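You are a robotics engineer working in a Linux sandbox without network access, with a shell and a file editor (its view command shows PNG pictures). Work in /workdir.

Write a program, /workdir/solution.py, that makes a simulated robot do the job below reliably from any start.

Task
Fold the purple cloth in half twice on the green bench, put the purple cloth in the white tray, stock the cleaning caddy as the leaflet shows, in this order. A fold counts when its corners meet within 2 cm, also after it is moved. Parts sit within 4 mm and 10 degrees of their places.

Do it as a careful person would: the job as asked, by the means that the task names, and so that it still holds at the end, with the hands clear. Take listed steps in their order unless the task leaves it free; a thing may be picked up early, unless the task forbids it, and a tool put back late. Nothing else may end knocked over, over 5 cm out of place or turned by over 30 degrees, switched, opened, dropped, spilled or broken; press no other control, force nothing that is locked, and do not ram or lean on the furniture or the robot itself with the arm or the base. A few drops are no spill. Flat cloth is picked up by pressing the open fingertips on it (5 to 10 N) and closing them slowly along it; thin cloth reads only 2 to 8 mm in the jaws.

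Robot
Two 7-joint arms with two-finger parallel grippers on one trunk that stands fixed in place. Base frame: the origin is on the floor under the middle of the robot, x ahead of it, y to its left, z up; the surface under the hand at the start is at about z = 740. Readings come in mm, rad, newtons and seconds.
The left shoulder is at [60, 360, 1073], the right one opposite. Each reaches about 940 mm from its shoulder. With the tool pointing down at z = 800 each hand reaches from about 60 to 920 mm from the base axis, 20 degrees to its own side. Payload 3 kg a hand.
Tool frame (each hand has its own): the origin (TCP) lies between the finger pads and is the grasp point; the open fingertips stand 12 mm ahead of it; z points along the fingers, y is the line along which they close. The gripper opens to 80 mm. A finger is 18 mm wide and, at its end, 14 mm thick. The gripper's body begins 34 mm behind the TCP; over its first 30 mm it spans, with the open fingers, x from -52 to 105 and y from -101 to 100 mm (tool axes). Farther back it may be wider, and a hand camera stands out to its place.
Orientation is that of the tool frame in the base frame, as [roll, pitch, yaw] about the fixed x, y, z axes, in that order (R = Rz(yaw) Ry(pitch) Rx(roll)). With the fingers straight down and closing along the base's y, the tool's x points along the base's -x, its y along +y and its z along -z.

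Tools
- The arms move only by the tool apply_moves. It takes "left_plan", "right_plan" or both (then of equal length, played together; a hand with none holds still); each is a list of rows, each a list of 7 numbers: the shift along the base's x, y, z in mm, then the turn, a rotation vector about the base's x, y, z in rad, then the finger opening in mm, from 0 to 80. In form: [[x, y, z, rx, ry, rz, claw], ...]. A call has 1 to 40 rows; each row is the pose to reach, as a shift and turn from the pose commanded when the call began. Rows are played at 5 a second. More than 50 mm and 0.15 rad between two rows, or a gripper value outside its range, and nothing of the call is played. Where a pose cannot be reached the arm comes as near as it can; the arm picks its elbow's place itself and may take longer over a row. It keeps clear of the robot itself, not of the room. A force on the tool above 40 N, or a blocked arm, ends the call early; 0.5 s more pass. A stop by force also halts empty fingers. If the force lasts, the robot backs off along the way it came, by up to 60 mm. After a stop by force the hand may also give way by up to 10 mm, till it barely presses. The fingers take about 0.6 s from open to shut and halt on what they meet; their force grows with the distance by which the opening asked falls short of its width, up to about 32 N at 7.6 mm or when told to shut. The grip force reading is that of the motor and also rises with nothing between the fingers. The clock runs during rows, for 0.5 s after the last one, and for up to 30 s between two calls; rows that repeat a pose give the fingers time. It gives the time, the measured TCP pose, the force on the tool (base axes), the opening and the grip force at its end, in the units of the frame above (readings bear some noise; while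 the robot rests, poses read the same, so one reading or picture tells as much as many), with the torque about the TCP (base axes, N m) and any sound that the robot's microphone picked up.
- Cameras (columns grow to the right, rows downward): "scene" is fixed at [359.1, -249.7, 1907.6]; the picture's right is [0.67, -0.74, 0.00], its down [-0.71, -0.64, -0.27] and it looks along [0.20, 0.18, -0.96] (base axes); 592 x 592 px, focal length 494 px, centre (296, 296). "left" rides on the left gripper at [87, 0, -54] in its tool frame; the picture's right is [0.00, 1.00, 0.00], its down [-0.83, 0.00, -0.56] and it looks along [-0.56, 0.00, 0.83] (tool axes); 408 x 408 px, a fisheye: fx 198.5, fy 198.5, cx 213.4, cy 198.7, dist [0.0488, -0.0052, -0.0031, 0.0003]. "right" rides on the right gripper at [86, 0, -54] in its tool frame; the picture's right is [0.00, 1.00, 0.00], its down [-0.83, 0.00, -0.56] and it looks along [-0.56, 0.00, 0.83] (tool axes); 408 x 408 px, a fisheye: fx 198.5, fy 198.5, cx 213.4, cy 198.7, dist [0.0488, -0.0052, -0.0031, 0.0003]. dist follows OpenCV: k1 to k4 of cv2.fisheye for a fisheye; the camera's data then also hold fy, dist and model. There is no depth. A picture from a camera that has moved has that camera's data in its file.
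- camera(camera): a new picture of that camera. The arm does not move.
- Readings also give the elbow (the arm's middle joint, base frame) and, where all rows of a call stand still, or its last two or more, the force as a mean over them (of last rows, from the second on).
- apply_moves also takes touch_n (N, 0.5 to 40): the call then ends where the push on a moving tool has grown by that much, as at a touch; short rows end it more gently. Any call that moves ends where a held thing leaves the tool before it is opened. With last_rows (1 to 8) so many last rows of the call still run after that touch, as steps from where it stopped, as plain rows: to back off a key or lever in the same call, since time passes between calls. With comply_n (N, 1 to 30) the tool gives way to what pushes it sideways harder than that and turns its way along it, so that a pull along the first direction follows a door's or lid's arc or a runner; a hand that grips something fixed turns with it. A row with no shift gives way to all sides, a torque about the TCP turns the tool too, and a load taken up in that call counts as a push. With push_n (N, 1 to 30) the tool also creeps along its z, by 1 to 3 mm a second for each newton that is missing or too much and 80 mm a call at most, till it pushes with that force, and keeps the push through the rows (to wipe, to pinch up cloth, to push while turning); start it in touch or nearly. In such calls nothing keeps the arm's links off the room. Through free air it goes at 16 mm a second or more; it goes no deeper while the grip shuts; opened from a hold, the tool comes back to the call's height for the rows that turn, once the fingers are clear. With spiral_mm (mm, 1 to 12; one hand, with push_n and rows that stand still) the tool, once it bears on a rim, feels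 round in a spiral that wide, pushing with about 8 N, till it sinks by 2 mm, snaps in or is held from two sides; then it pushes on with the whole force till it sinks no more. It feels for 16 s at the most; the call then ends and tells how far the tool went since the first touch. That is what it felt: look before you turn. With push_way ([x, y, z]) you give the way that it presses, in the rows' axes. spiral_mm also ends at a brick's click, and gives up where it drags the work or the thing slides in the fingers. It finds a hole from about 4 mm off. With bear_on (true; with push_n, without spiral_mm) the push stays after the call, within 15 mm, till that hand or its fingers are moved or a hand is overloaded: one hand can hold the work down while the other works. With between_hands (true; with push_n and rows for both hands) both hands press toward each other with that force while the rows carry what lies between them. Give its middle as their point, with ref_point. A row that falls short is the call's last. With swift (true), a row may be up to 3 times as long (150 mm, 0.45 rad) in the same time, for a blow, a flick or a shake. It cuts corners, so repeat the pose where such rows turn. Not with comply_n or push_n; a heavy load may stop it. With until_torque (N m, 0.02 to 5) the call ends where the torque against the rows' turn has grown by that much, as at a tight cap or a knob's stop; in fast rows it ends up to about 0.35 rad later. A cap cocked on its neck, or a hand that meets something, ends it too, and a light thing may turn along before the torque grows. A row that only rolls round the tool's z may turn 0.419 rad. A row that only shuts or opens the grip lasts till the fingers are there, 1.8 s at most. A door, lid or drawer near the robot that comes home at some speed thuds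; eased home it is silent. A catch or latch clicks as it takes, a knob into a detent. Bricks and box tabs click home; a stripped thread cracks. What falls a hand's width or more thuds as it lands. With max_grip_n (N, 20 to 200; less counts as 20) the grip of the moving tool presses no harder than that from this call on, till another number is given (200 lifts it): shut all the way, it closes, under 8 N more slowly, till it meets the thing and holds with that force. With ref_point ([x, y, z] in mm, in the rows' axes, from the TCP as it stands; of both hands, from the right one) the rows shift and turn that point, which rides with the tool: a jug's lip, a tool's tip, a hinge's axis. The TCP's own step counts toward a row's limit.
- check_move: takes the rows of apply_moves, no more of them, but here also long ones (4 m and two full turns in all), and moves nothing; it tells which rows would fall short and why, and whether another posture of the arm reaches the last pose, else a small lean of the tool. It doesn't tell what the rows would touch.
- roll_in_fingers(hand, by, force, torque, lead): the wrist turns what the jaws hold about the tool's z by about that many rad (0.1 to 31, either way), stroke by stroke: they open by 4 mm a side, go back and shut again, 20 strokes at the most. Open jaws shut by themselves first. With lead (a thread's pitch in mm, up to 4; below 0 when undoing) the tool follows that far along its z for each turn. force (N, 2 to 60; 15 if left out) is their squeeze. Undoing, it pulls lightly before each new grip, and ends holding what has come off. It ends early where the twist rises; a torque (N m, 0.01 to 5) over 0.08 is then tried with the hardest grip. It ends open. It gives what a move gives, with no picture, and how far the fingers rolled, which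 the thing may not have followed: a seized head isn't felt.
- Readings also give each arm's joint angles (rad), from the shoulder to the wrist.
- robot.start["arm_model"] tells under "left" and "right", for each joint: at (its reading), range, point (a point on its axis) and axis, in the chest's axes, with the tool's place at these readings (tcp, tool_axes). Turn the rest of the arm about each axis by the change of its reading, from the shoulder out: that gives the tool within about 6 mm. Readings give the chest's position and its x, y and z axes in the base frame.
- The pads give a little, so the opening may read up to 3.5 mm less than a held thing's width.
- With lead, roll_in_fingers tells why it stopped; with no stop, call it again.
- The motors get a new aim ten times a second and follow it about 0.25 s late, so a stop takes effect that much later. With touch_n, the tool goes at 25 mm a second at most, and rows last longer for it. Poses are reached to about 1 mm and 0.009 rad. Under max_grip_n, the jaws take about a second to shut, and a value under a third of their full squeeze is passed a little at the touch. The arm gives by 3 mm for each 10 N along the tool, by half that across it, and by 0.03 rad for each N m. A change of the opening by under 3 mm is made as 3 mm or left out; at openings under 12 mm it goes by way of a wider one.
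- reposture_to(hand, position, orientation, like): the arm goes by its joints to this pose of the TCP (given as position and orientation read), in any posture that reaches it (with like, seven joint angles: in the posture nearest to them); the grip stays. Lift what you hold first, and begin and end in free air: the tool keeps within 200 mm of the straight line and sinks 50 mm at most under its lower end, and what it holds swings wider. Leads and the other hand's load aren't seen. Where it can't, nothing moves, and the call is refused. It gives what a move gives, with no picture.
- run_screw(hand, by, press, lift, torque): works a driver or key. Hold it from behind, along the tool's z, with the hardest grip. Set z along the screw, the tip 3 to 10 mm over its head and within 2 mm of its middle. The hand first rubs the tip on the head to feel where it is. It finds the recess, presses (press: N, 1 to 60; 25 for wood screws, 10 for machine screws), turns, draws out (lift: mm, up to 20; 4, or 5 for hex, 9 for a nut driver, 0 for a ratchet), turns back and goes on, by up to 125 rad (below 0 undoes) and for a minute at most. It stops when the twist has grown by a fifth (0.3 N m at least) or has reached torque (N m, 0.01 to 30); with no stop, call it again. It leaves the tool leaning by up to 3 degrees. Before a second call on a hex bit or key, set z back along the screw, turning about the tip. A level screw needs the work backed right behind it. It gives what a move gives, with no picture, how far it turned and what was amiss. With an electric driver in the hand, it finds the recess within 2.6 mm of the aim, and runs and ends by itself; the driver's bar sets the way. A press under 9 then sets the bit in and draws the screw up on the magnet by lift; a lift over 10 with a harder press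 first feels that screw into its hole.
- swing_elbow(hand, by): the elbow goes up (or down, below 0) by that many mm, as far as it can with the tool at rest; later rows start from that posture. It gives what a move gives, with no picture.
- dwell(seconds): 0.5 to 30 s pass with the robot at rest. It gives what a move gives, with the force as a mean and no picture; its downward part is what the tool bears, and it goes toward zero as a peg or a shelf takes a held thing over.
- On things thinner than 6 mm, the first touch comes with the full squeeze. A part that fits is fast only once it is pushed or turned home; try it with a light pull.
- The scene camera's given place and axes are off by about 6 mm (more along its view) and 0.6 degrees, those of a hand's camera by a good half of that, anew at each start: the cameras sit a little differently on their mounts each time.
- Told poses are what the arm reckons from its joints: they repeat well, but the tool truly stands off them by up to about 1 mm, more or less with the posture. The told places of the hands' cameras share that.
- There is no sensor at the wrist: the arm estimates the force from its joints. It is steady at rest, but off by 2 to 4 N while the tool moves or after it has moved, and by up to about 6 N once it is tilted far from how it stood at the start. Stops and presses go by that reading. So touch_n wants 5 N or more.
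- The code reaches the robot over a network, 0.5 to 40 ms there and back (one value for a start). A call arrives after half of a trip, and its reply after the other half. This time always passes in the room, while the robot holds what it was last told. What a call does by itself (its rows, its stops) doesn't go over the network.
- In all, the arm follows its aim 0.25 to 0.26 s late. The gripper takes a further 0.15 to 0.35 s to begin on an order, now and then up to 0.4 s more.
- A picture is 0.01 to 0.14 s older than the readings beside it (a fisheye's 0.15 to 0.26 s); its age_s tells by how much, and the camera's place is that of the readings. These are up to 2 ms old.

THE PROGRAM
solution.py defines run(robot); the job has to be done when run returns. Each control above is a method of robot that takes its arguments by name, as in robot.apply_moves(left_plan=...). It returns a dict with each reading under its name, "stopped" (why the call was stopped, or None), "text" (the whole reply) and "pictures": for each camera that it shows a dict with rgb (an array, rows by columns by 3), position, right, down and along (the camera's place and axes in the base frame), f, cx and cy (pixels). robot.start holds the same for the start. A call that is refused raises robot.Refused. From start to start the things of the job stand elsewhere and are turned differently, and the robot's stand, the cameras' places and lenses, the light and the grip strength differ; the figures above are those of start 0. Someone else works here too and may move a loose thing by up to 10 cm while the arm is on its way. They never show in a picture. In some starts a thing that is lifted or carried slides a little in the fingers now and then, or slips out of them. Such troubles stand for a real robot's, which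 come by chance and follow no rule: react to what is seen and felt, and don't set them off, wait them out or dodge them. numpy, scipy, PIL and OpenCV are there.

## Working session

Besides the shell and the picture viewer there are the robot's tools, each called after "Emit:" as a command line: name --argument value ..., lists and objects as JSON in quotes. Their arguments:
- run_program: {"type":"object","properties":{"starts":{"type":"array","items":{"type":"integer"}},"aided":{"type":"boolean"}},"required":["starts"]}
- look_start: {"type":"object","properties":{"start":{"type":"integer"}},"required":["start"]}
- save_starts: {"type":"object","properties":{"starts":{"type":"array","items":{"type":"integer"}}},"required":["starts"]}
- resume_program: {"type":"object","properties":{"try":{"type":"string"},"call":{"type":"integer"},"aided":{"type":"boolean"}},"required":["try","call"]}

Start 0 reads:
time: 0.0
left_position: [515.7, 307.2, 1081.2]
left_orientation: [3.141, 0.0, 3.14]
left_force: [0.0, 0.0, 0.0]
left_wrist_torque: [0.0, 0.0, 0.0]
left_finger_gap: 80.0
left_grip_force: 0.0
left_joint angles: [0.04, -0.274, 0.07, 2.342, 0.021, 1.072, 0.098]
left_elbow: [54.0, 353.9, 1399.2]
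right_position: [502.6, -121.0, 1054.5]
right_orientation: [3.142, 0.0, 3.141]
right_force: [0.0, 0.0, 0.0]
right_wrist_torque: [0.0, 0.0, 0.0]
right_finger_gap: 80.0
right_grip_force: 0.2
right_joint angles: [0.396, -0.113, 0.096, 2.246, 0.014, 1.009, 0.485]
right_elbow: [99.1, -335.2, 1396.0]
chest position: [0.0, -0.2, 1072.9]
chest axes: [[1.0, -0.0002, 0.0], [0.0002, 1.0, 0.0], [0.0, 0.0, 1.0]]
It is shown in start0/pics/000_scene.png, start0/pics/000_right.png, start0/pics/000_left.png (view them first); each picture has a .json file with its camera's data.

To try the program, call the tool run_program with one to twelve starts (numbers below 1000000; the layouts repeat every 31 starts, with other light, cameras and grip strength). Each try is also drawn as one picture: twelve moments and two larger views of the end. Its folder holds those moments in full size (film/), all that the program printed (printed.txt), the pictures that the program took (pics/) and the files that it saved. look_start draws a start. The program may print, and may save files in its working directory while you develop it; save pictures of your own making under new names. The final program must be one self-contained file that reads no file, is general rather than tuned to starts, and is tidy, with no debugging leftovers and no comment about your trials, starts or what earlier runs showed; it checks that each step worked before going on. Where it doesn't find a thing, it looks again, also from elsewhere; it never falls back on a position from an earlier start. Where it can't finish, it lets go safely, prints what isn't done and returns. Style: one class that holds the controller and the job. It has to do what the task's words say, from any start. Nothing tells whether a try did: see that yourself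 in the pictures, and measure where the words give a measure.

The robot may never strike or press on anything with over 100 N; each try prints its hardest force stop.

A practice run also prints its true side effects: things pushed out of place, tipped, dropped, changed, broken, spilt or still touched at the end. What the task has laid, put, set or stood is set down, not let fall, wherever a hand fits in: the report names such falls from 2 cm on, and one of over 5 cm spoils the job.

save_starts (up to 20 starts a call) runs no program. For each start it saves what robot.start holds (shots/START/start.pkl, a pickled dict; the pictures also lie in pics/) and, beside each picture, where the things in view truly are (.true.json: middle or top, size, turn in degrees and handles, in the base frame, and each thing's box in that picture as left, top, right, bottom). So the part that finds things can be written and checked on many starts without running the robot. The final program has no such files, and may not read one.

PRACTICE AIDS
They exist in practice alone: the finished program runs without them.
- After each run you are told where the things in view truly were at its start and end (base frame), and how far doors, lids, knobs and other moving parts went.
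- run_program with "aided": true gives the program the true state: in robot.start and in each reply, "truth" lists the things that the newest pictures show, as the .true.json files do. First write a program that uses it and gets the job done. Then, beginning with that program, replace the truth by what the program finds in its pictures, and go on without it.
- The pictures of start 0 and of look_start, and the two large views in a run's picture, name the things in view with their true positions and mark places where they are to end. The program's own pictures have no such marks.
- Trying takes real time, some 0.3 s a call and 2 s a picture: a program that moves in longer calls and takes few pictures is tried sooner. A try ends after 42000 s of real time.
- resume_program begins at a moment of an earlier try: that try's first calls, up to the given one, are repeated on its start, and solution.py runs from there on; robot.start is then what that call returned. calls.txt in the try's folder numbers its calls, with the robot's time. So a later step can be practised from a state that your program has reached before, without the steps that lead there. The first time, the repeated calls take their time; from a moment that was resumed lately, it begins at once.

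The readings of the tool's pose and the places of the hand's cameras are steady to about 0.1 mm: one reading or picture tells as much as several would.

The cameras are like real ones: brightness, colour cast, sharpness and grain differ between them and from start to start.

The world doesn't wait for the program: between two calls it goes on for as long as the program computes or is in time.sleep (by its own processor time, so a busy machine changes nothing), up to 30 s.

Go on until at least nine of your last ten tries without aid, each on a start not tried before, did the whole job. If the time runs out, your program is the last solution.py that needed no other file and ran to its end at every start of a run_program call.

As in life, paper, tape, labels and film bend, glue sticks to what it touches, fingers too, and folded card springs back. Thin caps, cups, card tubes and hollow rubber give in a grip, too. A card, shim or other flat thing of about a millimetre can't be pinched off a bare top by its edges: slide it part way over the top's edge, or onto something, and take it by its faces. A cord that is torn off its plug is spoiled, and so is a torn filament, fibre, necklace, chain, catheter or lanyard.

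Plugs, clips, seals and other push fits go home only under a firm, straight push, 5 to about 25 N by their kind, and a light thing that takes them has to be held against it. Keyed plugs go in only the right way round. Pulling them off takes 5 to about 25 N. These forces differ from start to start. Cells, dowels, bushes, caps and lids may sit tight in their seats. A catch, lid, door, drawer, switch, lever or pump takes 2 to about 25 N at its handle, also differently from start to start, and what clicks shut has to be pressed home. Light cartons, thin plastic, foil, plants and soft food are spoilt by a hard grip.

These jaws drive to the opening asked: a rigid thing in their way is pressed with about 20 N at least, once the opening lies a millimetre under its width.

```bash
cd /workdir; ls -laR . | head -50; nproc; free -g; python3 -V; python3 -c "import numpy, scipy, cv2, PIL; print(numpy.__version__, scipy.__version__, cv2.__version__, PIL.__version__)"; for f in start0/pics/*.json; do echo $f; cat $f; echo; done
```

```text
.:
total 16
drwxr-xr-x  4 agent agent 4096 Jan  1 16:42 .
drwxr-xr-x 22 root  root  4096 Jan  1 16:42 ..
drwxr-xr-x  2 agent agent 4096 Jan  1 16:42 pics
drwxr-xr-x  3 agent agent 4096 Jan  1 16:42 start0

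./pics:
total 8
drwxr-xr-x 2 agent agent 4096 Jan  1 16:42 .
drwxr-xr-x 4 agent agent 4096 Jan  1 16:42 ..

./start0:
total 12
drwxr-xr-x 3 agent agent 4096 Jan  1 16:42 .
drwxr-xr-x 4 agent agent 4096 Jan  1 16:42 ..
drwxr-xr-x 2 agent agent 4096 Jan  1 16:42 pics

./start0/pics:
total 932
drwxr-xr-x 2 agent agent   4096 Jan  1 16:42 .
drwxr-xr-x 3 agent agent   4096 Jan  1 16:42 ..
-rw-r--r-- 1 agent agent    271 Jan  1  1970 000_left.json
-rw-r--r-- 1 agent agent 220006 Jan  1  1970 000_left.png
-rw-r--r-- 1 agent agent    268 Jan  1  1970 000_right.json
-rw-r--r-- 1 agent agent 202953 Jan  1  1970 000_right.png
-rw-r--r-- 1 agent agent    196 Jan  1  1970 000_scene.json
-rw-r--r-- 1 agent agent 504235 Jan  1  1970 000_scene.png
2
               total        used        free      shared  buff/cache   available
Mem:               3           0           3           0           0           3
Swap:              0           0           0
Python 3.13.15
2.3.5 1.16.1 4.12.0 12.3.0
start0/pics/000_left.json
{"position": [429.6, 307.2, 1134.9], "right": [0.0016, 1.0, 0.0007], "down": [0.8266, -0.0017, 0.5628], "along": [0.5628, -0.0003, -0.8266], "f": 198.5, "cx": 213.4, "cy": 198.7, "fy": 198.5, "dist": [0.0488, -0.0052, -0.0031, 0.0003], "model": "fisheye", "age_s": 0.161}
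start0/pics/000_right.json
{"position": [416.6, -121.0, 1108.2], "right": [0.001, 1.0, 0.0007], "down": [0.8267, -0.0012, 0.5627], "along": [0.5627, -0.0, -0.8267], "f": 198.5, "cx": 213.4, "cy": 198.7, "fy": 198.5, "dist": [0.0488, -0.0052, -0.0031, 0.0003], "model": "fisheye", "age_s": 0.238}
start0/pics/000_scene.json
{"position": [359.1, -249.7, 1907.6], "right": [0.6687, -0.7435, 0.0], "down": [-0.715, -0.6431, -0.2742], "along": [0.2039, 0.1834, -0.9617], "f": 493.6, "cx": 296.0, "cy": 296.0, "age_s": 0.074}
```

View /workdir/start0/pics/000_scene.png

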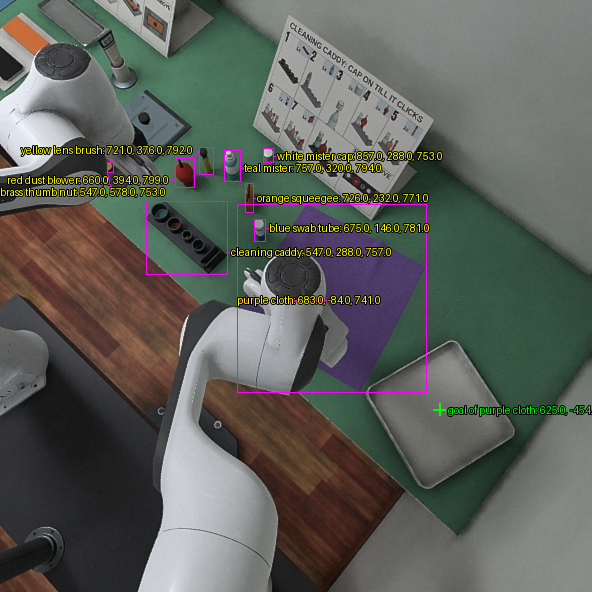

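View /workdir/start0/pics/000_right.png

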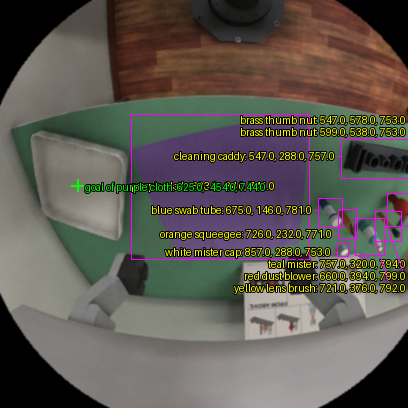

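View /workdir/start0/pics/000_left.png

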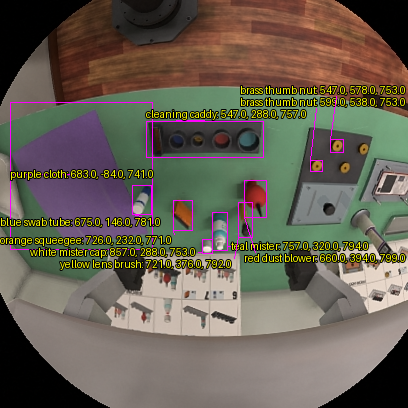

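Emit:
save_starts --starts '[0,1,2,3,4,5,6,7,8,9,10,11,12,13,14,15,16,17,18,19]'

```text
shots/0: start.pkl, pics/000_scene.true.json, pics/000_right.true.json, pics/000_left.true.json
shots/1: start.pkl, pics/000_scene.true.json, pics/000_right.true.json, pics/000_left.true.json
shots/2: start.pkl, pics/000_scene.true.json, pics/000_right.true.json, pics/000_left.true.json
shots/3: start.pkl, pics/000_scene.true.json, pics/000_right.true.json, pics/000_left.true.json
shots/4: start.pkl, pics/000_scene.true.json, pics/000_right.true.json, pics/000_left.true.json
shots/5: start.pkl, pics/000_scene.true.json, pics/000_right.true.json, pics/000_left.true.json
shots/6: start.pkl, pics/000_scene.true.json, pics/000_right.true.json, pics/000_left.true.json
shots/7: start.pkl, pics/000_scene.true.json, pics/000_right.true.json, pics/000_left.true.json
shots/8: start.pkl, pics/000_scene.true.json, pics/000_right.true.json, pics/000_left.true.json
shots/9: start.pkl, pics/000_scene.true.json, pics/000_right.true.json, pics/000_left.true.json
shots/10: start.pkl, pics/000_scene.true.json, pics/000_right.true.json, pics/000_left.true.json
shots/11: start.pkl, pics/000_scene.true.json, pics/000_right.true.json, pics/000_left.true.json
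shots/12: start.pkl, pics/000_scene.true.json, pics/000_right.true.json, pics/000_left.true.json
shots/13: start.pkl, pics/000_scene.true.json, pics/000_right.true.json, pics/000_left.true.json
shots/14: start.pkl, pics/000_scene.true.json, pics/000_right.true.json, pics/000_left.true.json
shots/15: start.pkl, pics/000_scene.true.json, pics/000_right.true.json, pics/000_left.true.json
shots/16: start.pkl, pics/000_scene.true.json, pics/000_right.true.json, pics/000_left.true.json
shots/17: start.pkl, pics/000_scene.true.json, pics/000_right.true.json, pics/000_left.true.json
shots/18: start.pkl, pics/000_scene.true.json, pics/000_right.true.json, pics/000_left.true.json
shots/19: start.pkl, pics/000_scene.true.json, pics/000_right.true.json, pics/000_left.true.json
```

Emit:
look_start --start 1

```text
time: 0.0
left_position: [299.4, 705.1, 1064.8]
left_orientation: [3.141, 0.0, -3.141]
left_force: [0.0, 0.0, 0.0]
left_wrist_torque: [0.0, 0.0, 0.0]
left_finger_gap: 80.1
left_grip_force: 0.2
left_joint angles: [-0.883, -0.38, -0.077, 2.487, -0.033, 1.035, -0.937]
left_elbow: [29.0, 331.9, 1397.0]
right_position: [559.9, -152.3, 1032.1]
right_orientation: [-3.141, 0.0, 3.142]
right_force: [0.0, 0.0, 0.0]
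right_wrist_torque: [0.0, 0.0, 0.0]
right_finger_gap: 80.1
right_grip_force: 0.0
right_joint angles: [0.309, 0.023, 0.086, 2.145, -0.002, 0.974, 0.394]
right_elbow: [142.9, -326.0, 1387.0]
chest position: [0.1, 0.1, 1072.9]
chest axes: [[1.0, -0.0002, 0.0], [0.0002, 1.0, 0.0], [0.0, 0.0, 1.0]]
pictures: runs/002_start1/pics/000_scene.png, runs/002_start1/pics/000_right.png, runs/002_start1/pics/000_left.png
```

```bash
cd /workdir; ls shots/0 shots/0/pics; cat shots/0/pics/000_scene.true.json; echo; cat shots/0/pics/000_left.true.json; echo; python3 -c "
import pickle
s=pickle.load(open('shots/0/start.pkl','rb'))
for k,v in s.items():
    if k=='pictures':
        for c,p in v.items(): print(c,{a:(b if a!='rgb' else b.shape) for a,b in p.items()})
    else: print(k,repr(v))
"
```

```text
shots/0:
pics
start.pkl

shots/0/pics:
000_left.json
000_left.png
000_left.true.json
000_right.json
000_right.png
000_right.true.json
000_scene.json
000_scene.png
000_scene.true.json
{"time_s": 0.0, "things": [{"name": "purple cloth", "centre": [683.0, -84.0, 741.0], "corners": [[891.0, -219.0, 741.0], [823.0, 120.0, 741.0], [472.0, 55.0, 741.0], [542.0, -293.0, 741.0]], "top_z": 750.0, "own_corners": [[472.0, 55.0, 741.0], [542.0, -293.0, 741.0], [891.0, -219.0, 741.0], [823.0, 120.0, 741.0]], "lies_open": 1.0, "box": [237, 204, 426, 392]}, {"name": "green bench", "top": [797.0, 283.0, 740.0], "size": [1850.0, 690.0], "yaw": -90.0}, {"name": "tray", "top": [625.0, -454.0, 744.0], "size": [244.0, 244.0], "yaw": -109.0}, {"name": "teal mister", "centre": [757.0, 320.0, 794.0], "size": [33.0, 33.0, 109.0], "yaw": -142.0, "tilt": 0, "foot_top_z": [740.0, 849.0], "box": [224, 150, 240, 181]}, {"name": "red dust blower", "centre": [660.0, 394.0, 799.0], "size": [46.0, 46.0, 118.0], "yaw": 12.0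, "tilt": 0, "foot_top_z": [740.0, 858.0], "box": [175, 158, 194, 187]}, {"name": "yellow lens brush", "centre": [721.0, 376.0, 792.0], "size": [19.0, 19.0, 105.0], "yaw": -72.0, "tilt": 0, "foot_top_z": [740.0, 845.0], "box": [199, 147, 213, 174]}, {"name": "blue swab tube", "centre": [675.0, 146.0, 781.0], "size": [23.0, 23.0, 82.0], "yaw": 41.0, "tilt": 0, "foot_top_z": [740.0, 822.0], "box": [254, 219, 265, 241]}, {"name": "orange squeegee", "centre": [726.0, 232.0, 771.0], "size": [12.0, 52.0, 62.0], "yaw": -53.0, "tilt": 0, "foot_top_z": [740.0, 802.0], "box": [245, 183, 253, 212]}, {"name": "white mister cap", "centre": [857.0, 288.0, 753.0], "size": [26.0, 26.0, 26.0], "yaw": 81.0, "tilt": 0, "foot_top_z": [740.0, 766.0], "box": [263, 148, 273, 162]}, {"name": "cleaning caddy", "centre": [547.0, 288.0, 757.0], "size": [228.0, 68.0, 34.0], "yaw": -90.0, "tilt": 0, "foot_top_z": [740.0, 774.0], "box": [146, 201, 227, 274]}, {"name": "brass thumb nut", "centre": [599.0, 538.0, 753.0], "size": [26.0, 26.0, 14.0], "yaw": -90.0, "tilt": 0, "foot_top_z": [746.0, 760.0]}, {"name": "brass thumb nut", "centre": [547.0, 578.0, 753.0], "size": [26.0, 26.0, 14.0], "yaw": -90.0, "tilt": 0, "foot_top_z": [746.0, 760.0], "box": [107, 162, 113, 172]}]}
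{"time_s": 0.0, "things": [{"name": "purple cloth", "centre": [683.0, -84.0, 741.0], "corners": [[891.0, -219.0, 741.0], [823.0, 120.0, 741.0], [472.0, 55.0, 741.0], [542.0, -293.0, 741.0]], "top_z": 750.0, "own_corners": [[472.0, 55.0, 741.0], [542.0, -293.0, 741.0], [891.0, -219.0, 741.0], [823.0, 120.0, 741.0]], "lies_open": 1.0, "box": [10, 102, 152, 249]}, {"name": "green bench", "top": [797.0, 283.0, 740.0], "size": [1850.0, 690.0], "yaw": -90.0}, {"name": "tray", "top": [625.0, -454.0, 744.0], "size": [244.0, 244.0], "yaw": -109.0}, {"name": "teal mister", "centre": [757.0, 320.0, 794.0], "size": [33.0, 33.0, 109.0], "yaw": -142.0, "tilt": 0, "foot_top_z": [740.0, 849.0], "box": [212, 212, 227, 250]}, {"name": "red dust blower", "centre": [660.0, 394.0, 799.0], "size": [46.0, 46.0, 118.0], "yaw": 12.0, "tilt": 0, "foot_top_z": [740.0, 858.0], "box": [244, 180, 266, 217]}, {"name": "yellow lens brush", "centre": [721.0, 376.0, 792.0], "size": [19.0, 19.0, 105.0], "yaw": -72.0, "tilt": 0, "foot_top_z": [740.0, 845.0], "box": [238, 202, 252, 237]}, {"name": "blue swab tube", "centre": [675.0, 146.0, 781.0], "size": [23.0, 23.0, 82.0], "yaw": 41.0, "tilt": 0, "foot_top_z": [740.0, 822.0], "box": [132, 185, 151, 214]}, {"name": "orange squeegee", "centre": [726.0, 232.0, 771.0], "size": [12.0, 52.0, 62.0], "yaw": -53.0, "tilt": 0, "foot_top_z": [740.0, 802.0], "box": [173, 200, 192, 230]}, {"name": "white mister cap", "centre": [857.0, 288.0, 753.0], "size": [26.0, 26.0, 26.0], "yaw": 81.0, "tilt": 0, "foot_top_z": [740.0, 766.0], "box": [202, 239, 212, 253]}, {"name": "cleaning caddy", "centre": [547.0, 288.0, 757.0], "size": [228.0, 68.0, 34.0], "yaw": -90.0, "tilt": 0, "foot_top_z": [740.0, 774.0], "box": [146, 121, 263, 157]}, {"name": "brass thumb nut", "centre":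 [599.0, 538.0, 753.0], "size": [26.0, 26.0, 14.0], "yaw": -90.0, "tilt": 0, "foot_top_z": [746.0, 760.0], "box": [310, 160, 322, 171]}, {"name": "brass thumb nut", "centre": [547.0, 578.0, 753.0], "size": [26.0, 26.0, 14.0], "yaw": -90.0, "tilt": 0, "foot_top_z": [746.0, 760.0], "box": [330, 139, 343, 152]}]}
stopped None
text 'time: 0.0\nleft_position: [515.7, 307.2, 1081.2]\nleft_orientation: [3.141, 0.0, 3.14]\nleft_force: [0.0, 0.0, 0.0]\nleft_wrist_torque: [0.0, 0.0, 0.0]\nleft_finger_gap: 80.0\nleft_grip_force: 0.0\nleft_joint angles: [0.04, -0.274, 0.07, 2.342, 0.021, 1.072, 0.098]\nleft_elbow: [54.0, 353.9, 1399.2]\nright_position: [502.6, -121.0, 1054.5]\nright_orientation: [3.142, 0.0, 3.141]\nright_force: [0.0, 0.0, 0.0]\nright_wrist_torque: [0.0, 0.0, 0.0]\nright_finger_gap: 80.0\nright_grip_force: 0.2\nright_joint angles: [0.396, -0.113, 0.096, 2.246, 0.014, 1.009, 0.485]\nright_elbow: [99.1, -335.2, 1396.0]\nchest position: [0.0, -0.2, 1072.9]\nchest axes: [[1.0, -0.0002, 0.0], [0.0002, 1.0, 0.0], [0.0, 0.0, 1.0]]'
time 0.0
left_position [515.7, 307.2, 1081.2]
left_orientation [3.141, 0.0, 3.14]
left_force [0.0, 0.0, 0.0]
left_wrist_torque [0.0, 0.0, 0.0]
left_finger_gap 80.0
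left_grip_force 0.0
left_joint angles [0.04, -0.274, 0.07, 2.342, 0.021, 1.072, 0.098]
left_elbow [54.0, 353.9, 1399.2]
right_position [502.6, -121.0, 1054.5]
right_orientation [3.142, 0.0, 3.141]
right_force [0.0, 0.0, 0.0]
right_wrist_torque [0.0, 0.0, 0.0]
right_finger_gap 80.0
right_grip_force 0.2
right_joint angles [0.396, -0.113, 0.096, 2.246, 0.014, 1.009, 0.485]
right_elbow [99.1, -335.2, 1396.0]
chest position [0.0, -0.2, 1072.9]
chest axes [[1.0, -0.0002, 0.0], [0.0002, 1.0, 0.0], [0.0, 0.0, 1.0]]
scene {'position': array([ 359.1, -249.7, 1907.6]), 'right': array([ 0.6687, -0.7435,  0.    ]), 'down': array([-0.715 , -0.6431, -0.2742]), 'along': array([ 0.2039,  0.1834, -0.9617]), 'f': 493.6, 'cx': 296.0, 'cy': 296.0, 'age_s': 0.074, 'rgb': (592, 592, 3)}
right {'position': array([ 416.6, -121. , 1108.2]), 'right': array([1.e-03, 1.e+00, 7.e-04]), 'down': array([ 0.8267, -0.0012,  0.5627]), 'along': array([ 0.5627, -0.    , -0.8267]), 'f': 198.5, 'cx': 213.4, 'cy': 198.7, 'fy': 198.5, 'dist': array([ 0.0488, -0.0052, -0.0031,  0.0003]), 'model': 'fisheye', 'age_s': 0.238, 'rgb': (408, 408, 3)}
left {'position': array([ 429.6,  307.2, 1134.9]), 'right': array([1.6e-03, 1.0e+00, 7.0e-04]), 'down': array([ 0.8266, -0.0017,  0.5628]), 'along': array([ 5.628e-01, -3.000e-04, -8.266e-01]), 'f': 198.5, 'cx': 213.4, 'cy': 198.7, 'fy': 198.5, 'dist': array([ 0.0488, -0.0052, -0.0031,  0.0003]), 'model': 'fisheye', 'age_s': 0.161, 'rgb': (408, 408, 3)}
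arm_model {'left': {'at': [0.04067, -0.27384, 0.07051, 2.34293, 0.02147, 1.07198, 0.09739], 'range': [[-2.86234, 2.86234], [-1.72788, 1.72788], [-2.86234, 2.86234], [0.10472, 3.03687], [-2.86234, 2.86234], [-0.57596, 3.12414], [-3.64774, 2.07694]], 'point': [[60.0, 360.0, 0.0], [60.0, 360.0, 0.0], [-25.4, 363.5, 304.2], [53.5, 354.4, 326.5], [428.2, 315.8, 215.2], [428.2, 315.8, 215.2], [515.8, 307.2, 108.2]], 'axis': [[0.0, 0.0, -1.0], [0.0406, 0.9992, 0.0], [0.2702, -0.011, -0.9627], [0.1082, 0.9939, 0.019], [-0.8739, 0.086, 0.4785], [0.098, 0.9952, 0.0002], [0.0001, -0.0002, 1.0]], 'slides': [False, False, False, False, False, False, False], 'tcp': [515.8, 307.2, 8.2], 'tool_axes': [[-1.0, 0.0008, 0.0001], [0.0008, 1.0, 0.0002], [-0.0001, 0.0002, -1.0]]}, 'right': {'at': [0.39689, -0.1138, 0.09634, 2.24589, 0.01344, 1.00932, 0.4859], 'range': [[-2.86234, 2.86234], [-1.72788, 1.72788], [-2.86234, 2.86234], [0.10472, 3.03687], [-2.86234, 2.86234], [-0.57596, 3.12414], [-3.64774, 2.07694]], 'point': [[60.0, -360.0, 0.0], [60.0, -360.0, 0.0], [26.9, -373.9, 314.0], [99.1, -335.0, 323.3], [424.8, -161.8, 188.6], [424.8, -161.8, 188.6], [502.6, -120.7, 81.6]], 'axis': [[0.0, 0.0, 1.0], [-0.3866, 0.9222, 0.0], [-0.1048, -0.0439, 0.9935], [-0.473, 0.881, -0.0109], [0.7484, 0.3952, -0.5326], [-0.4667, 0.8844, 0.0005], [-0.0004, 0.0003, -1.0]], 'slides': [False, False, False, False, False, False, False], 'tcp': [502.6, -120.7, -18.4], 'tool_axes': [[-1.0, 0.0003, 0.0004], [0.0003, 1.0, 0.0003], [-0.0004, 0.0003, -1.0]]}}
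```

View /workdir/runs/002_start1/pics/000_scene.png

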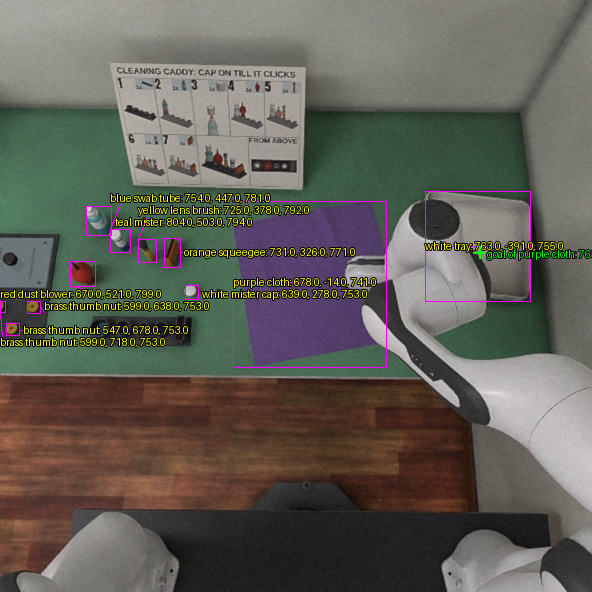

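Emit:
save_starts --starts '[20,21,22,23,24,25,26,27,28,29,30,31,32,33,34,35,36,37,38,39]'

```text
shots/20: start.pkl, pics/000_scene.true.json, pics/000_right.true.json, pics/000_left.true.json
shots/21: start.pkl, pics/000_scene.true.json, pics/000_right.true.json, pics/000_left.true.json
shots/22: start.pkl, pics/000_scene.true.json, pics/000_right.true.json, pics/000_left.true.json
shots/23: start.pkl, pics/000_scene.true.json, pics/000_right.true.json, pics/000_left.true.json
shots/24: start.pkl, pics/000_scene.true.json, pics/000_right.true.json, pics/000_left.true.json
shots/25: start.pkl, pics/000_scene.true.json, pics/000_right.true.json, pics/000_left.true.json
shots/26: start.pkl, pics/000_scene.true.json, pics/000_right.true.json, pics/000_left.true.json
shots/27: start.pkl, pics/000_scene.true.json, pics/000_right.true.json, pics/000_left.true.json
shots/28: start.pkl, pics/000_scene.true.json, pics/000_right.true.json, pics/000_left.true.json
shots/29: start.pkl, pics/000_scene.true.json, pics/000_right.true.json, pics/000_left.true.json
shots/30: start.pkl, pics/000_scene.true.json, pics/000_right.true.json, pics/000_left.true.json
shots/31: start.pkl, pics/000_scene.true.json, pics/000_right.true.json, pics/000_left.true.json
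shots/32: start.pkl, pics/000_scene.true.json, pics/000_right.true.json, pics/000_left.true.json
shots/33: start.pkl, pics/000_scene.true.json, pics/000_right.true.json, pics/000_left.true.json
shots/34: start.pkl, pics/000_scene.true.json, pics/000_right.true.json, pics/000_left.true.json
shots/35: start.pkl, pics/000_scene.true.json, pics/000_right.true.json, pics/000_left.true.json
shots/36: start.pkl, pics/000_scene.true.json, pics/000_right.true.json, pics/000_left.true.json
shots/37: start.pkl, pics/000_scene.true.json, pics/000_right.true.json, pics/000_left.true.json
shots/38: start.pkl, pics/000_scene.true.json, pics/000_right.true.json, pics/000_left.true.json
shots/39: start.pkl, pics/000_scene.true.json, pics/000_right.true.json, pics/000_left.true.json
```

```bash
cd /workdir; mkdir -p dev view; cat > dev/tab.py <<'E'
import json,pickle,numpy as np,sys
for s in range(40):
    st=pickle.load(open(f'shots/{s}/start.pkl','rb'))
    T={}
    for c in ['scene','left','right']:
        for t in json.load(open(f'shots/{s}/pics/000_{c}.true.json'))['things']:
            T[t['name']]=t
    print('==',s,'L',st['left_position'],'R',st['right_position'],'cam',st['pictures']['scene']['position'],st['pictures']['scene']['f'],st['pictures']['scene']['rgb'].shape)
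    o=[]
    for n,t in T.items():
        if 'nut' in n: continue
        if 'cloth' in n: 
            c=np.array(t['own_corners']);o.append(f"{n} {t['centre']} sides {np.round(np.linalg.norm(c-np.roll(c,1,0),axis=1))} yaw {np.degrees(np.arctan2(*(c[2]-c[1])[[1,0]])):.0f}")
        else: o.append(f"{n} {t.get('centre',t.get('top'))} {t['size']} y{t['yaw']}")
    print('   '+'\n   '.join(o))
E
python3 dev/tab.py > view/tab.txt; head -150 view/tab.txt
```

```text
== 0 L [515.7, 307.2, 1081.2] R [502.6, -121.0, 1054.5] cam [ 359.1 -249.7 1907.6] 493.6 (592, 592, 3)
   purple cloth [683.0, -84.0, 741.0] sides [357. 355. 357. 346.] yaw 12
   green bench [797.0, 283.0, 740.0] [1850.0, 690.0] y-90.0
   tray [625.0, -454.0, 744.0] [244.0, 244.0] y-109.0
   teal mister [757.0, 320.0, 794.0] [33.0, 33.0, 109.0] y-142.0
   red dust blower [660.0, 394.0, 799.0] [46.0, 46.0, 118.0] y12.0
   yellow lens brush [721.0, 376.0, 792.0] [19.0, 19.0, 105.0] y-72.0
   blue swab tube [675.0, 146.0, 781.0] [23.0, 23.0, 82.0] y41.0
   orange squeegee [726.0, 232.0, 771.0] [12.0, 52.0, 62.0] y-53.0
   white mister cap [857.0, 288.0, 753.0] [26.0, 26.0, 26.0] y81.0
   cleaning caddy [547.0, 288.0, 757.0] [228.0, 68.0, 34.0] y-90.0
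== 1 L [299.4, 705.1, 1064.8] R [559.9, -152.3, 1032.1] cam [ 212.3   39.9 2015.6] 577.1 (592, 592, 3)
   purple cloth [678.0, -14.0, 741.0] sides [357. 356. 358. 346.] yaw 12
   green bench [797.0, 383.0, 740.0] [1850.0, 690.0] y-90.0
   tray [763.0, -391.0, 744.0] [244.0, 244.0] y-97.0
   teal mister [804.0, 503.0, 794.0] [33.0, 33.0, 109.0] y-7.0
   red dust blower [670.0, 521.0, 799.0] [46.0, 46.0, 118.0] y-136.0
   yellow lens brush [725.0, 378.0, 792.0] [19.0, 19.0, 105.0] y-126.0
   blue swab tube [754.0, 447.0, 781.0] [23.0, 23.0, 82.0] y32.0
   orange squeegee [731.0, 326.0, 771.0] [12.0, 52.0, 62.0] y-104.0
   white mister cap [639.0, 278.0, 753.0] [26.0, 26.0, 26.0] y-65.0
   white tray [763.0, -391.0, 755.0] [250.0, 250.0, 30.0] y-97.0
== 2 L [571.9, 264.1, 1065.4] R [561.1, -235.2, 1079.8] cam [ 293.5 -401.9 1925.7] 523.8 (592, 592, 3)
   purple cloth [682.0, -87.0, 741.0] sides [357. 355. 357. 346.] yaw 12
   green bench [797.0, 283.0, 740.0] [1850.0, 690.0] y-90.0
   tray [660.0, -500.0, 744.0] [244.0, 244.0] y-87.0
   teal mister [761.0, 252.0, 794.0] [33.0, 33.0, 109.0] y-40.0
   red dust blower [834.0, 154.0, 799.0] [46.0, 46.0, 118.0] y138.0
   yellow lens brush [678.0, 347.0, 792.0] [19.0, 19.0, 105.0] y-127.0
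   blue swab tube [734.0, 146.0, 781.0] [23.0, 23.0, 82.0] y132.0
   orange squeegee [645.0, 241.0, 771.0] [12.0, 52.0, 62.0] y-56.0
   white mister cap [857.0, 247.0, 753.0] [26.0, 26.0, 26.0] y111.0
   cleaning caddy [547.0, 288.0, 757.0] [228.0, 68.0, 34.0] y-90.0
   white tray [660.0, -500.0, 755.0] [250.0, 250.0, 30.0] y-87.0
== 3 L [576.1, 278.2, 994.0] R [609.1, -171.5, 1076.0] cam [ 369.1 -368.  1900.5] 535.8 (592, 592, 3)
   purple cloth [707.0, -37.0, 741.0] sides [358. 355. 357. 346.] yaw 10
   green bench [797.0, 333.0, 740.0] [1850.0, 690.0] y-90.0
   tray [715.0, -407.0, 744.0] [244.0, 244.0] y-95.0
   teal mister [766.0, 326.0, 794.0] [33.0, 33.0, 109.0] y3.0
   red dust blower [738.0, 485.0, 799.0] [46.0, 46.0, 118.0] y119.0
   yellow lens brush [784.0, 264.0, 792.0] [19.0, 19.0, 105.0] y-76.0
   blue swab tube [721.0, 352.0, 781.0] [23.0, 23.0, 82.0] y5.0
   orange squeegee [656.0, 240.0, 771.0] [12.0, 52.0, 62.0] y-82.0
   white mister cap [806.0, 519.0, 753.0] [26.0, 26.0, 26.0] y105.0
   cleaning caddy [547.0, 338.0, 757.0] [228.0, 68.0, 34.0] y-90.0
   white tray [715.0, -407.0, 755.0] [250.0, 250.0, 30.0] y-95.0
== 4 L [515.9, 827.7, 1012.1] R [498.5, -212.4, 1024.5] cam [ 292.6  -44.3 2068.3] 587.8 (592, 592, 3)
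   purple cloth [685.0, -86.0, 741.0] sides [357. 355. 357. 346.] yaw 13
   green bench [797.0, 283.0, 740.0] [1850.0, 690.0] y-90.0
   tray [680.0, -451.0, 744.0] [244.0, 244.0] y-90.0
   teal mister [725.0, 293.0, 794.0] [33.0, 33.0, 109.0] y-137.0
   red dust blower [815.0, 266.0, 799.0] [46.0, 46.0, 118.0] y-179.0
   yellow lens brush [746.0, 212.0, 792.0] [19.0, 19.0, 105.0] y-114.0
   blue swab tube [631.0, 402.0, 781.0] [23.0, 23.0, 82.0] y84.0
   orange squeegee [660.0, 194.0, 771.0] [12.0, 52.0, 62.0] y-49.0
   white mister cap [877.0, 298.0, 753.0] [26.0, 26.0, 26.0] y148.0
   red frame [637.0, 833.0, 756.0] [71.0, 156.0, 8.0] y180.0
   purple glue tube [772.0, 763.0, 829.0] [46.0, 28.0, 153.0] y0.0
   new display [572.0, 1068.0, 753.0] [68.0, 153.0, 3.0] y180.0
   glue stand [772.0, 763.0, 771.0] [70.0, 70.0, 62.0] y-90.0
== 5 L [321.3, 689.0, 979.3] R [658.8, -234.3, 1006.4] cam [ 235.1  845.4 1652. ] 665.4 (592, 592, 3)
   purple cloth [679.0, -25.0, 741.0] sides [356. 354. 357. 346.] yaw 14
   green bench [797.0, 333.0, 740.0] [1850.0, 690.0] y-90.0
   tray [649.0, -409.0, 744.0] [244.0, 244.0] y-73.0
   teal mister [812.0, 376.0, 794.0] [33.0, 33.0, 109.0] y116.0
   red dust blower [747.0, 444.0, 799.0] [46.0, 46.0, 118.0] y-160.0
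   yellow lens brush [652.0, 364.0, 792.0] [19.0, 19.0, 105.0] y-79.0
   blue swab tube [767.0, 308.0, 781.0] [23.0, 23.0, 82.0] y-1.0
   orange squeegee [626.0, 262.0, 771.0] [12.0, 52.0, 62.0] y-59.0
   white mister cap [680.0, 203.0, 753.0] [26.0, 26.0, 26.0] y125.0
   white tray [649.0, -409.0, 755.0] [250.0, 250.0, 30.0] y-73.0
   clamp rest [652.0, 648.0, 746.0] [180.0, 270.0, 13.0] y-90.0
   red frame [637.0, 883.0, 756.0] [71.0, 156.0, 8.0] y180.0
== 6 L [318.9, 690.3, 1069.4] R [580.0, -109.6, 1055.1] cam [  86.4  182.5 2316.8] 727.7 (592, 592, 3)
   purple cloth [683.0, -42.0, 741.0] sides [357. 355. 357. 345.] yaw 12
   green bench [797.0, 333.0, 740.0] [1850.0, 690.0] y-90.0
   tray [632.0, -418.0, 744.0] [244.0, 244.0] y-98.0
   teal mister [759.0, 406.0, 794.0] [33.0, 33.0, 109.0] y-27.0
   red dust blower [770.0, 322.0, 799.0] [46.0, 46.0, 118.0] y-155.0
   yellow lens brush [653.0, 414.0, 792.0] [19.0, 19.0, 105.0] y-124.0
   blue swab tube [691.0, 282.0, 781.0] [23.0, 23.0, 82.0] y-85.0
   orange squeegee [672.0, 233.0, 771.0] [12.0, 52.0, 62.0] y-64.0
   white mister cap [741.0, 236.0, 753.0] [26.0, 26.0, 26.0] y-97.0
   white tray [632.0, -418.0, 755.0] [250.0, 250.0, 30.0] y-98.0
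== 7 L [542.9, 200.3, 1049.5] R [524.4, -204.2, 1063.5] cam [ 548.4  800.2 1496.3] 533.7 (592, 592, 3)
   purple cloth [667.0, -61.0, 741.0] sides [357. 355. 357. 346.] yaw 8
   green bench [797.0, 283.0, 740.0] [1850.0, 690.0] y-90.0
   tray [675.0, -438.0, 744.0] [244.0, 244.0] y-96.0
   teal mister [701.0, 305.0, 794.0] [33.0, 33.0, 109.0] y-179.0
   red dust blower [672.0, 425.0, 799.0] [46.0, 46.0, 118.0] y37.0
   yellow lens brush [655.0, 209.0, 792.0] [19.0, 19.0, 105.0] y-116.0
   blue swab tube [801.0, 246.0, 781.0] [23.0, 23.0, 82.0] y121.0
   orange squeegee [743.0, 153.0, 771.0] [12.0, 52.0, 62.0] y-45.0
   white mister cap [833.0, 430.0, 753.0] [26.0, 26.0, 26.0] y-104.0
   cleaning caddy [547.0, 288.0, 757.0] [228.0, 68.0, 34.0] y-90.0
   white tray [675.0, -438.0, 755.0] [250.0, 250.0, 30.0] y-96.0
== 8 L [506.4, 375.0, 997.3] R [663.2, -147.7, 1062.6] cam [ 336.2   69.  1976.6] 466.9 (592, 592, 3)
   purple cloth [665.0, 55.0, 741.0] sides [357. 355. 357. 345.] yaw 12
   green bench [797.0, 383.0, 740.0] [1850.0, 690.0] y-90.0
   tray [666.0, -384.0, 744.0] [244.0, 244.0] y-97.0
   teal mister [770.0, 331.0, 794.0] [33.0, 33.0, 109.0] y-72.0
   red dust blower [807.0, 445.0, 799.0] [46.0, 46.0, 118.0] y-115.0
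   yellow lens brush [637.0, 424.0, 792.0] [19.0, 19.0, 105.0] y-113.0
   blue swab tube [842.0, 280.0, 781.0] [23.0, 23.0, 82.0] y-65.0
   orange squeegee [698.0, 270.0, 771.0] [12.0, 52.0, 62.0] y-83.0
   white mister cap [712.0, 414.0, 753.0] [26.0, 26.0, 26.0] y107.0
   cleaning caddy [547.0, 388.0, 757.0] [228.0, 68.0, 34.0] y-90.0
   white tray [666.0, -384.0, 755.0] [250.0, 250.0, 30.0] y-97.0
   clamp rest [652.0, 698.0, 746.0] [180.0, 270.0, 13.0] y-90.0
   clear press plate [707.0, 698.0, 770.0] [168.0, 124.0, 35.0] y-90.0
== 9 L [298.1, 705.9, 981.5] R [646.6, -137.8, 1033.1] cam [ 261.5  109.2 2339.8] 720.2 (592, 592, 3)
   purple cloth [688.0, 10.0, 741.0] sides [358. 354. 357. 345.] yaw 7
   green bench [797.0, 383.0, 740.0] [1850.0, 690.0] y-90.0
   tray [680.0, -341.0, 744.0] [244.0, 244.0] y-99.0
   teal mister [665.0, 468.0, 794.0] [33.0, 33.0, 109.0] y-164.0
   red dust blower [785.0, 436.0, 799.0] [46.0, 46.0, 118.0] y-85.0
   yellow lens brush [667.0, 301.0, 792.0] [19.0, 19.0, 105.0] y-79.0
   blue swab tube [796.0, 362.0, 781.0] [23.0, 23.0, 82.0] y-37.0
   orange squeegee [729.0, 346.0, 771.0] [12.0, 52.0, 62.0] y-63.0
   white mister cap [710.0, 281.0, 753.0] [26.0, 26.0, 26.0] y-109.0
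   white tray [680.0, -341.0, 755.0] [250.0, 250.0, 30.0] y-99.0
   clamp rest [652.0, 698.0, 746.0] [180.0, 270.0, 13.0] y-90.0
== 10 L [299.2, 705.1, 1064.7] R [545.5, -70.6, 983.8] cam [  81.   224.9 2303.9] 752.6 (592, 592, 3)
   purple cloth [698.0, -6.0, 741.0] sides [356. 355. 357. 346.] yaw 11
   green bench [797.0, 383.0, 740.0] [1850.0, 690.0] y-90.0
   tray [658.0, -367.0, 744.0] [244.0, 244.0] y-98.0
   teal mister [797.0, 536.0, 794.0] [33.0, 33.0, 109.0] y6.0
   red dust blower [714.0, 533.0, 799.0] [46.0, 46.0, 118.0] y-101.0
   yellow lens brush [751.0, 298.0, 792.0] [19.0, 19.0, 105.0] y-113.0
   blue swab tube [803.0, 418.0, 781.0] [23.0, 23.0, 82.0] y90.0
   orange squeegee [626.0, 308.0, 771.0] [12.0, 52.0, 62.0] y-103.0
   white mister cap [715.0, 399.0, 753.0] [26.0, 26.0, 26.0] y-13.0
   white tray [658.0, -367.0, 755.0] [250.0, 250.0, 30.0] y-98.0
== 11 L [340.8, 671.4, 994.1] R [623.0, -212.9, 1002.6] cam [  85.7  583.4 1795.8] 620.3 (592, 592, 3)
   purple cloth [682.0, -113.0, 741.0] sides [357. 355. 357. 346.] yaw 11
   green bench [797.0, 283.0, 740.0] [1850.0, 690.0] y-90.0
   tray [710.0, -454.0, 744.0] [244.0, 244.0] y-90.0
   teal mister [857.0, 351.0, 794.0] [33.0, 33.0, 109.0] y-15.0
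   red dust blower [684.0, 366.0, 799.0] [46.0, 46.0, 118.0] y-172.0
   yellow lens brush [776.0, 346.0, 792.0] [19.0, 19.0, 105.0] y-84.0
   blue swab tube [723.0, 139.0, 781.0] [23.0, 23.0, 82.0] y155.0
   orange squeegee [777.0, 239.0, 771.0] [12.0, 52.0, 62.0] y-95.0
   white mister cap [804.0, 181.0, 753.0] [26.0, 26.0, 26.0] y14.0
   white tray [710.0, -454.0, 755.0] [250.0, 250.0, 30.0] y-90.0
   clamp rest [652.0, 598.0, 746.0] [180.0, 270.0, 13.0] y-90.0
   red frame [637.0, 833.0, 756.0] [71.0, 156.0, 8.0] y180.0
== 12 L [563.4, 327.2, 1009.4] R [606.8, -140.9, 990.0] cam [ 296.6  135.2 1973.1] 452.8 (592, 592, 3)
   purple cloth [692.0, 29.0, 741.0] sides [356. 355. 357. 346.] yaw 11
   green bench [797.0, 383.0, 740.0] [1850.0, 690.0] y-90.0
   tray [665.0, -377.0, 744.0] [244.0, 244.0] y-91.0
```

```bash
cd /workdir; cat > dev/mont.py <<'E'
import sys,pickle,numpy as np,cv2
def mont(ims,n,labels=None):
    h=max(i.shape[0] for i in ims); w=max(i.shape[1] for i in ims)
    r=(len(ims)+n-1)//n
    o=np.zeros((r*h,n*w,3),np.uint8)
    for k,i in enumerate(ims):
        y,x=(k//n)*h,(k%n)*w
        o[y:y+i.shape[0],x:x+i.shape[1]]=i
        if labels: cv2.putText(o,str(labels[k]),(x+4,y+20),0,0.6,(255,255,0),2)
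    return o
def save(p,im): cv2.imwrite(p,np.ascontiguousarray(im[...,::-1]))
if __name__=='__main__':
    for a in range(0,36,9):
        ss=list(range(a,a+9))
        ims=[pickle.load(open(f'shots/{s}/start.pkl','rb'))['pictures']['scene']['rgb'] for s in ss]
        save(f'view/scene{a}.png',mont(ims,3,ss))
E
python3 dev/mont.py; python3 - <<'E'
import json,pickle,numpy as np
for s in range(40):
    st=pickle.load(open(f'shots/{s}/start.pkl','rb'))
    T={}
    for c in ['scene','left','right']:
        for t in json.load(open(f'shots/{s}/pics/000_{c}.true.json'))['things']:
            T[t['name']]=t
    def g(n):
        t=T.get(n)
        if not t: return '   -   -'
        c=t.get('centre',t.get('top'));return '%4d%5d'%(c[0],c[1])
    c=np.array(T['purple cloth']['own_corners'])
    print('%2d'%s,'|'.join(g(n) for n in ['green bench','purple cloth','tray','cleaning caddy','teal mister','white mister cap','red dust blower','yellow lens brush','blue swab tube','orange squeegee']),T['orange squeegee']['yaw'],T['tray']['yaw'],'%.0f'%np.degrees(np.arctan2(*(c[2]-c[1])[[1,0]])),T.get('cleaning caddy',{}).get('yaw'),T['green bench']['top'][2],T['green bench']['yaw'])
E
```

```text
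 0  797  283| 683  -84| 625 -454| 547  288| 757  320| 857  288| 660  394| 721  376| 675  146| 726  232 -53.0 -109.0 12 -90.0 740.0 -90.0
 1  797  383| 678  -14| 763 -391|   -   -| 804  503| 639  278| 670  521| 725  378| 754  447| 731  326 -104.0 -97.0 12 None 740.0 -90.0
 2  797  283| 682  -87| 660 -500| 547  288| 761  252| 857  247| 834  154| 678  347| 734  146| 645  241 -56.0 -87.0 12 -90.0 740.0 -90.0
 3  797  333| 707  -37| 715 -407| 547  338| 766  326| 806  519| 738  485| 784  264| 721  352| 656  240 -82.0 -95.0 10 -90.0 740.0 -90.0
 4  797  283| 685  -86| 680 -451|   -   -| 725  293| 877  298| 815  266| 746  212| 631  402| 660  194 -49.0 -90.0 13 None 740.0 -90.0
 5  797  333| 679  -25| 649 -409|   -   -| 812  376| 680  203| 747  444| 652  364| 767  308| 626  262 -59.0 -73.0 14 None 740.0 -90.0
 6  797  333| 683  -42| 632 -418|   -   -| 759  406| 741  236| 770  322| 653  414| 691  282| 672  233 -64.0 -98.0 12 None 740.0 -90.0
 7  797  283| 667  -61| 675 -438| 547  288| 701  305| 833  430| 672  425| 655  209| 801  246| 743  153 -45.0 -96.0 8 -90.0 740.0 -90.0
 8  797  383| 665   55| 666 -384| 547  388| 770  331| 712  414| 807  445| 637  424| 842  280| 698  270 -83.0 -97.0 12 -90.0 740.0 -90.0
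 9  797  383| 688   10| 680 -341|   -   -| 665  468| 710  281| 785  436| 667  301| 796  362| 729  346 -63.0 -99.0 7 None 740.0 -90.0
10  797  383| 698   -6| 658 -367|   -   -| 797  536| 715  399| 714  533| 751  298| 803  418| 626  308 -103.0 -98.0 11 None 740.0 -90.0
11  797  283| 682 -113| 710 -454|   -   -| 857  351| 804  181| 684  366| 776  346| 723  139| 777  239 -95.0 -90.0 11 None 740.0 -90.0
12  797  383| 692   29| 665 -377| 547  388| 660  520| 817  474| 771  395| 693  313| 828  284| 666  261 -92.0 -91.0 11 -90.0 740.0 -90.0Traceback (most recent call last):
  File "<stdin>", line 13, in <module>
KeyError: 'green bench'
```

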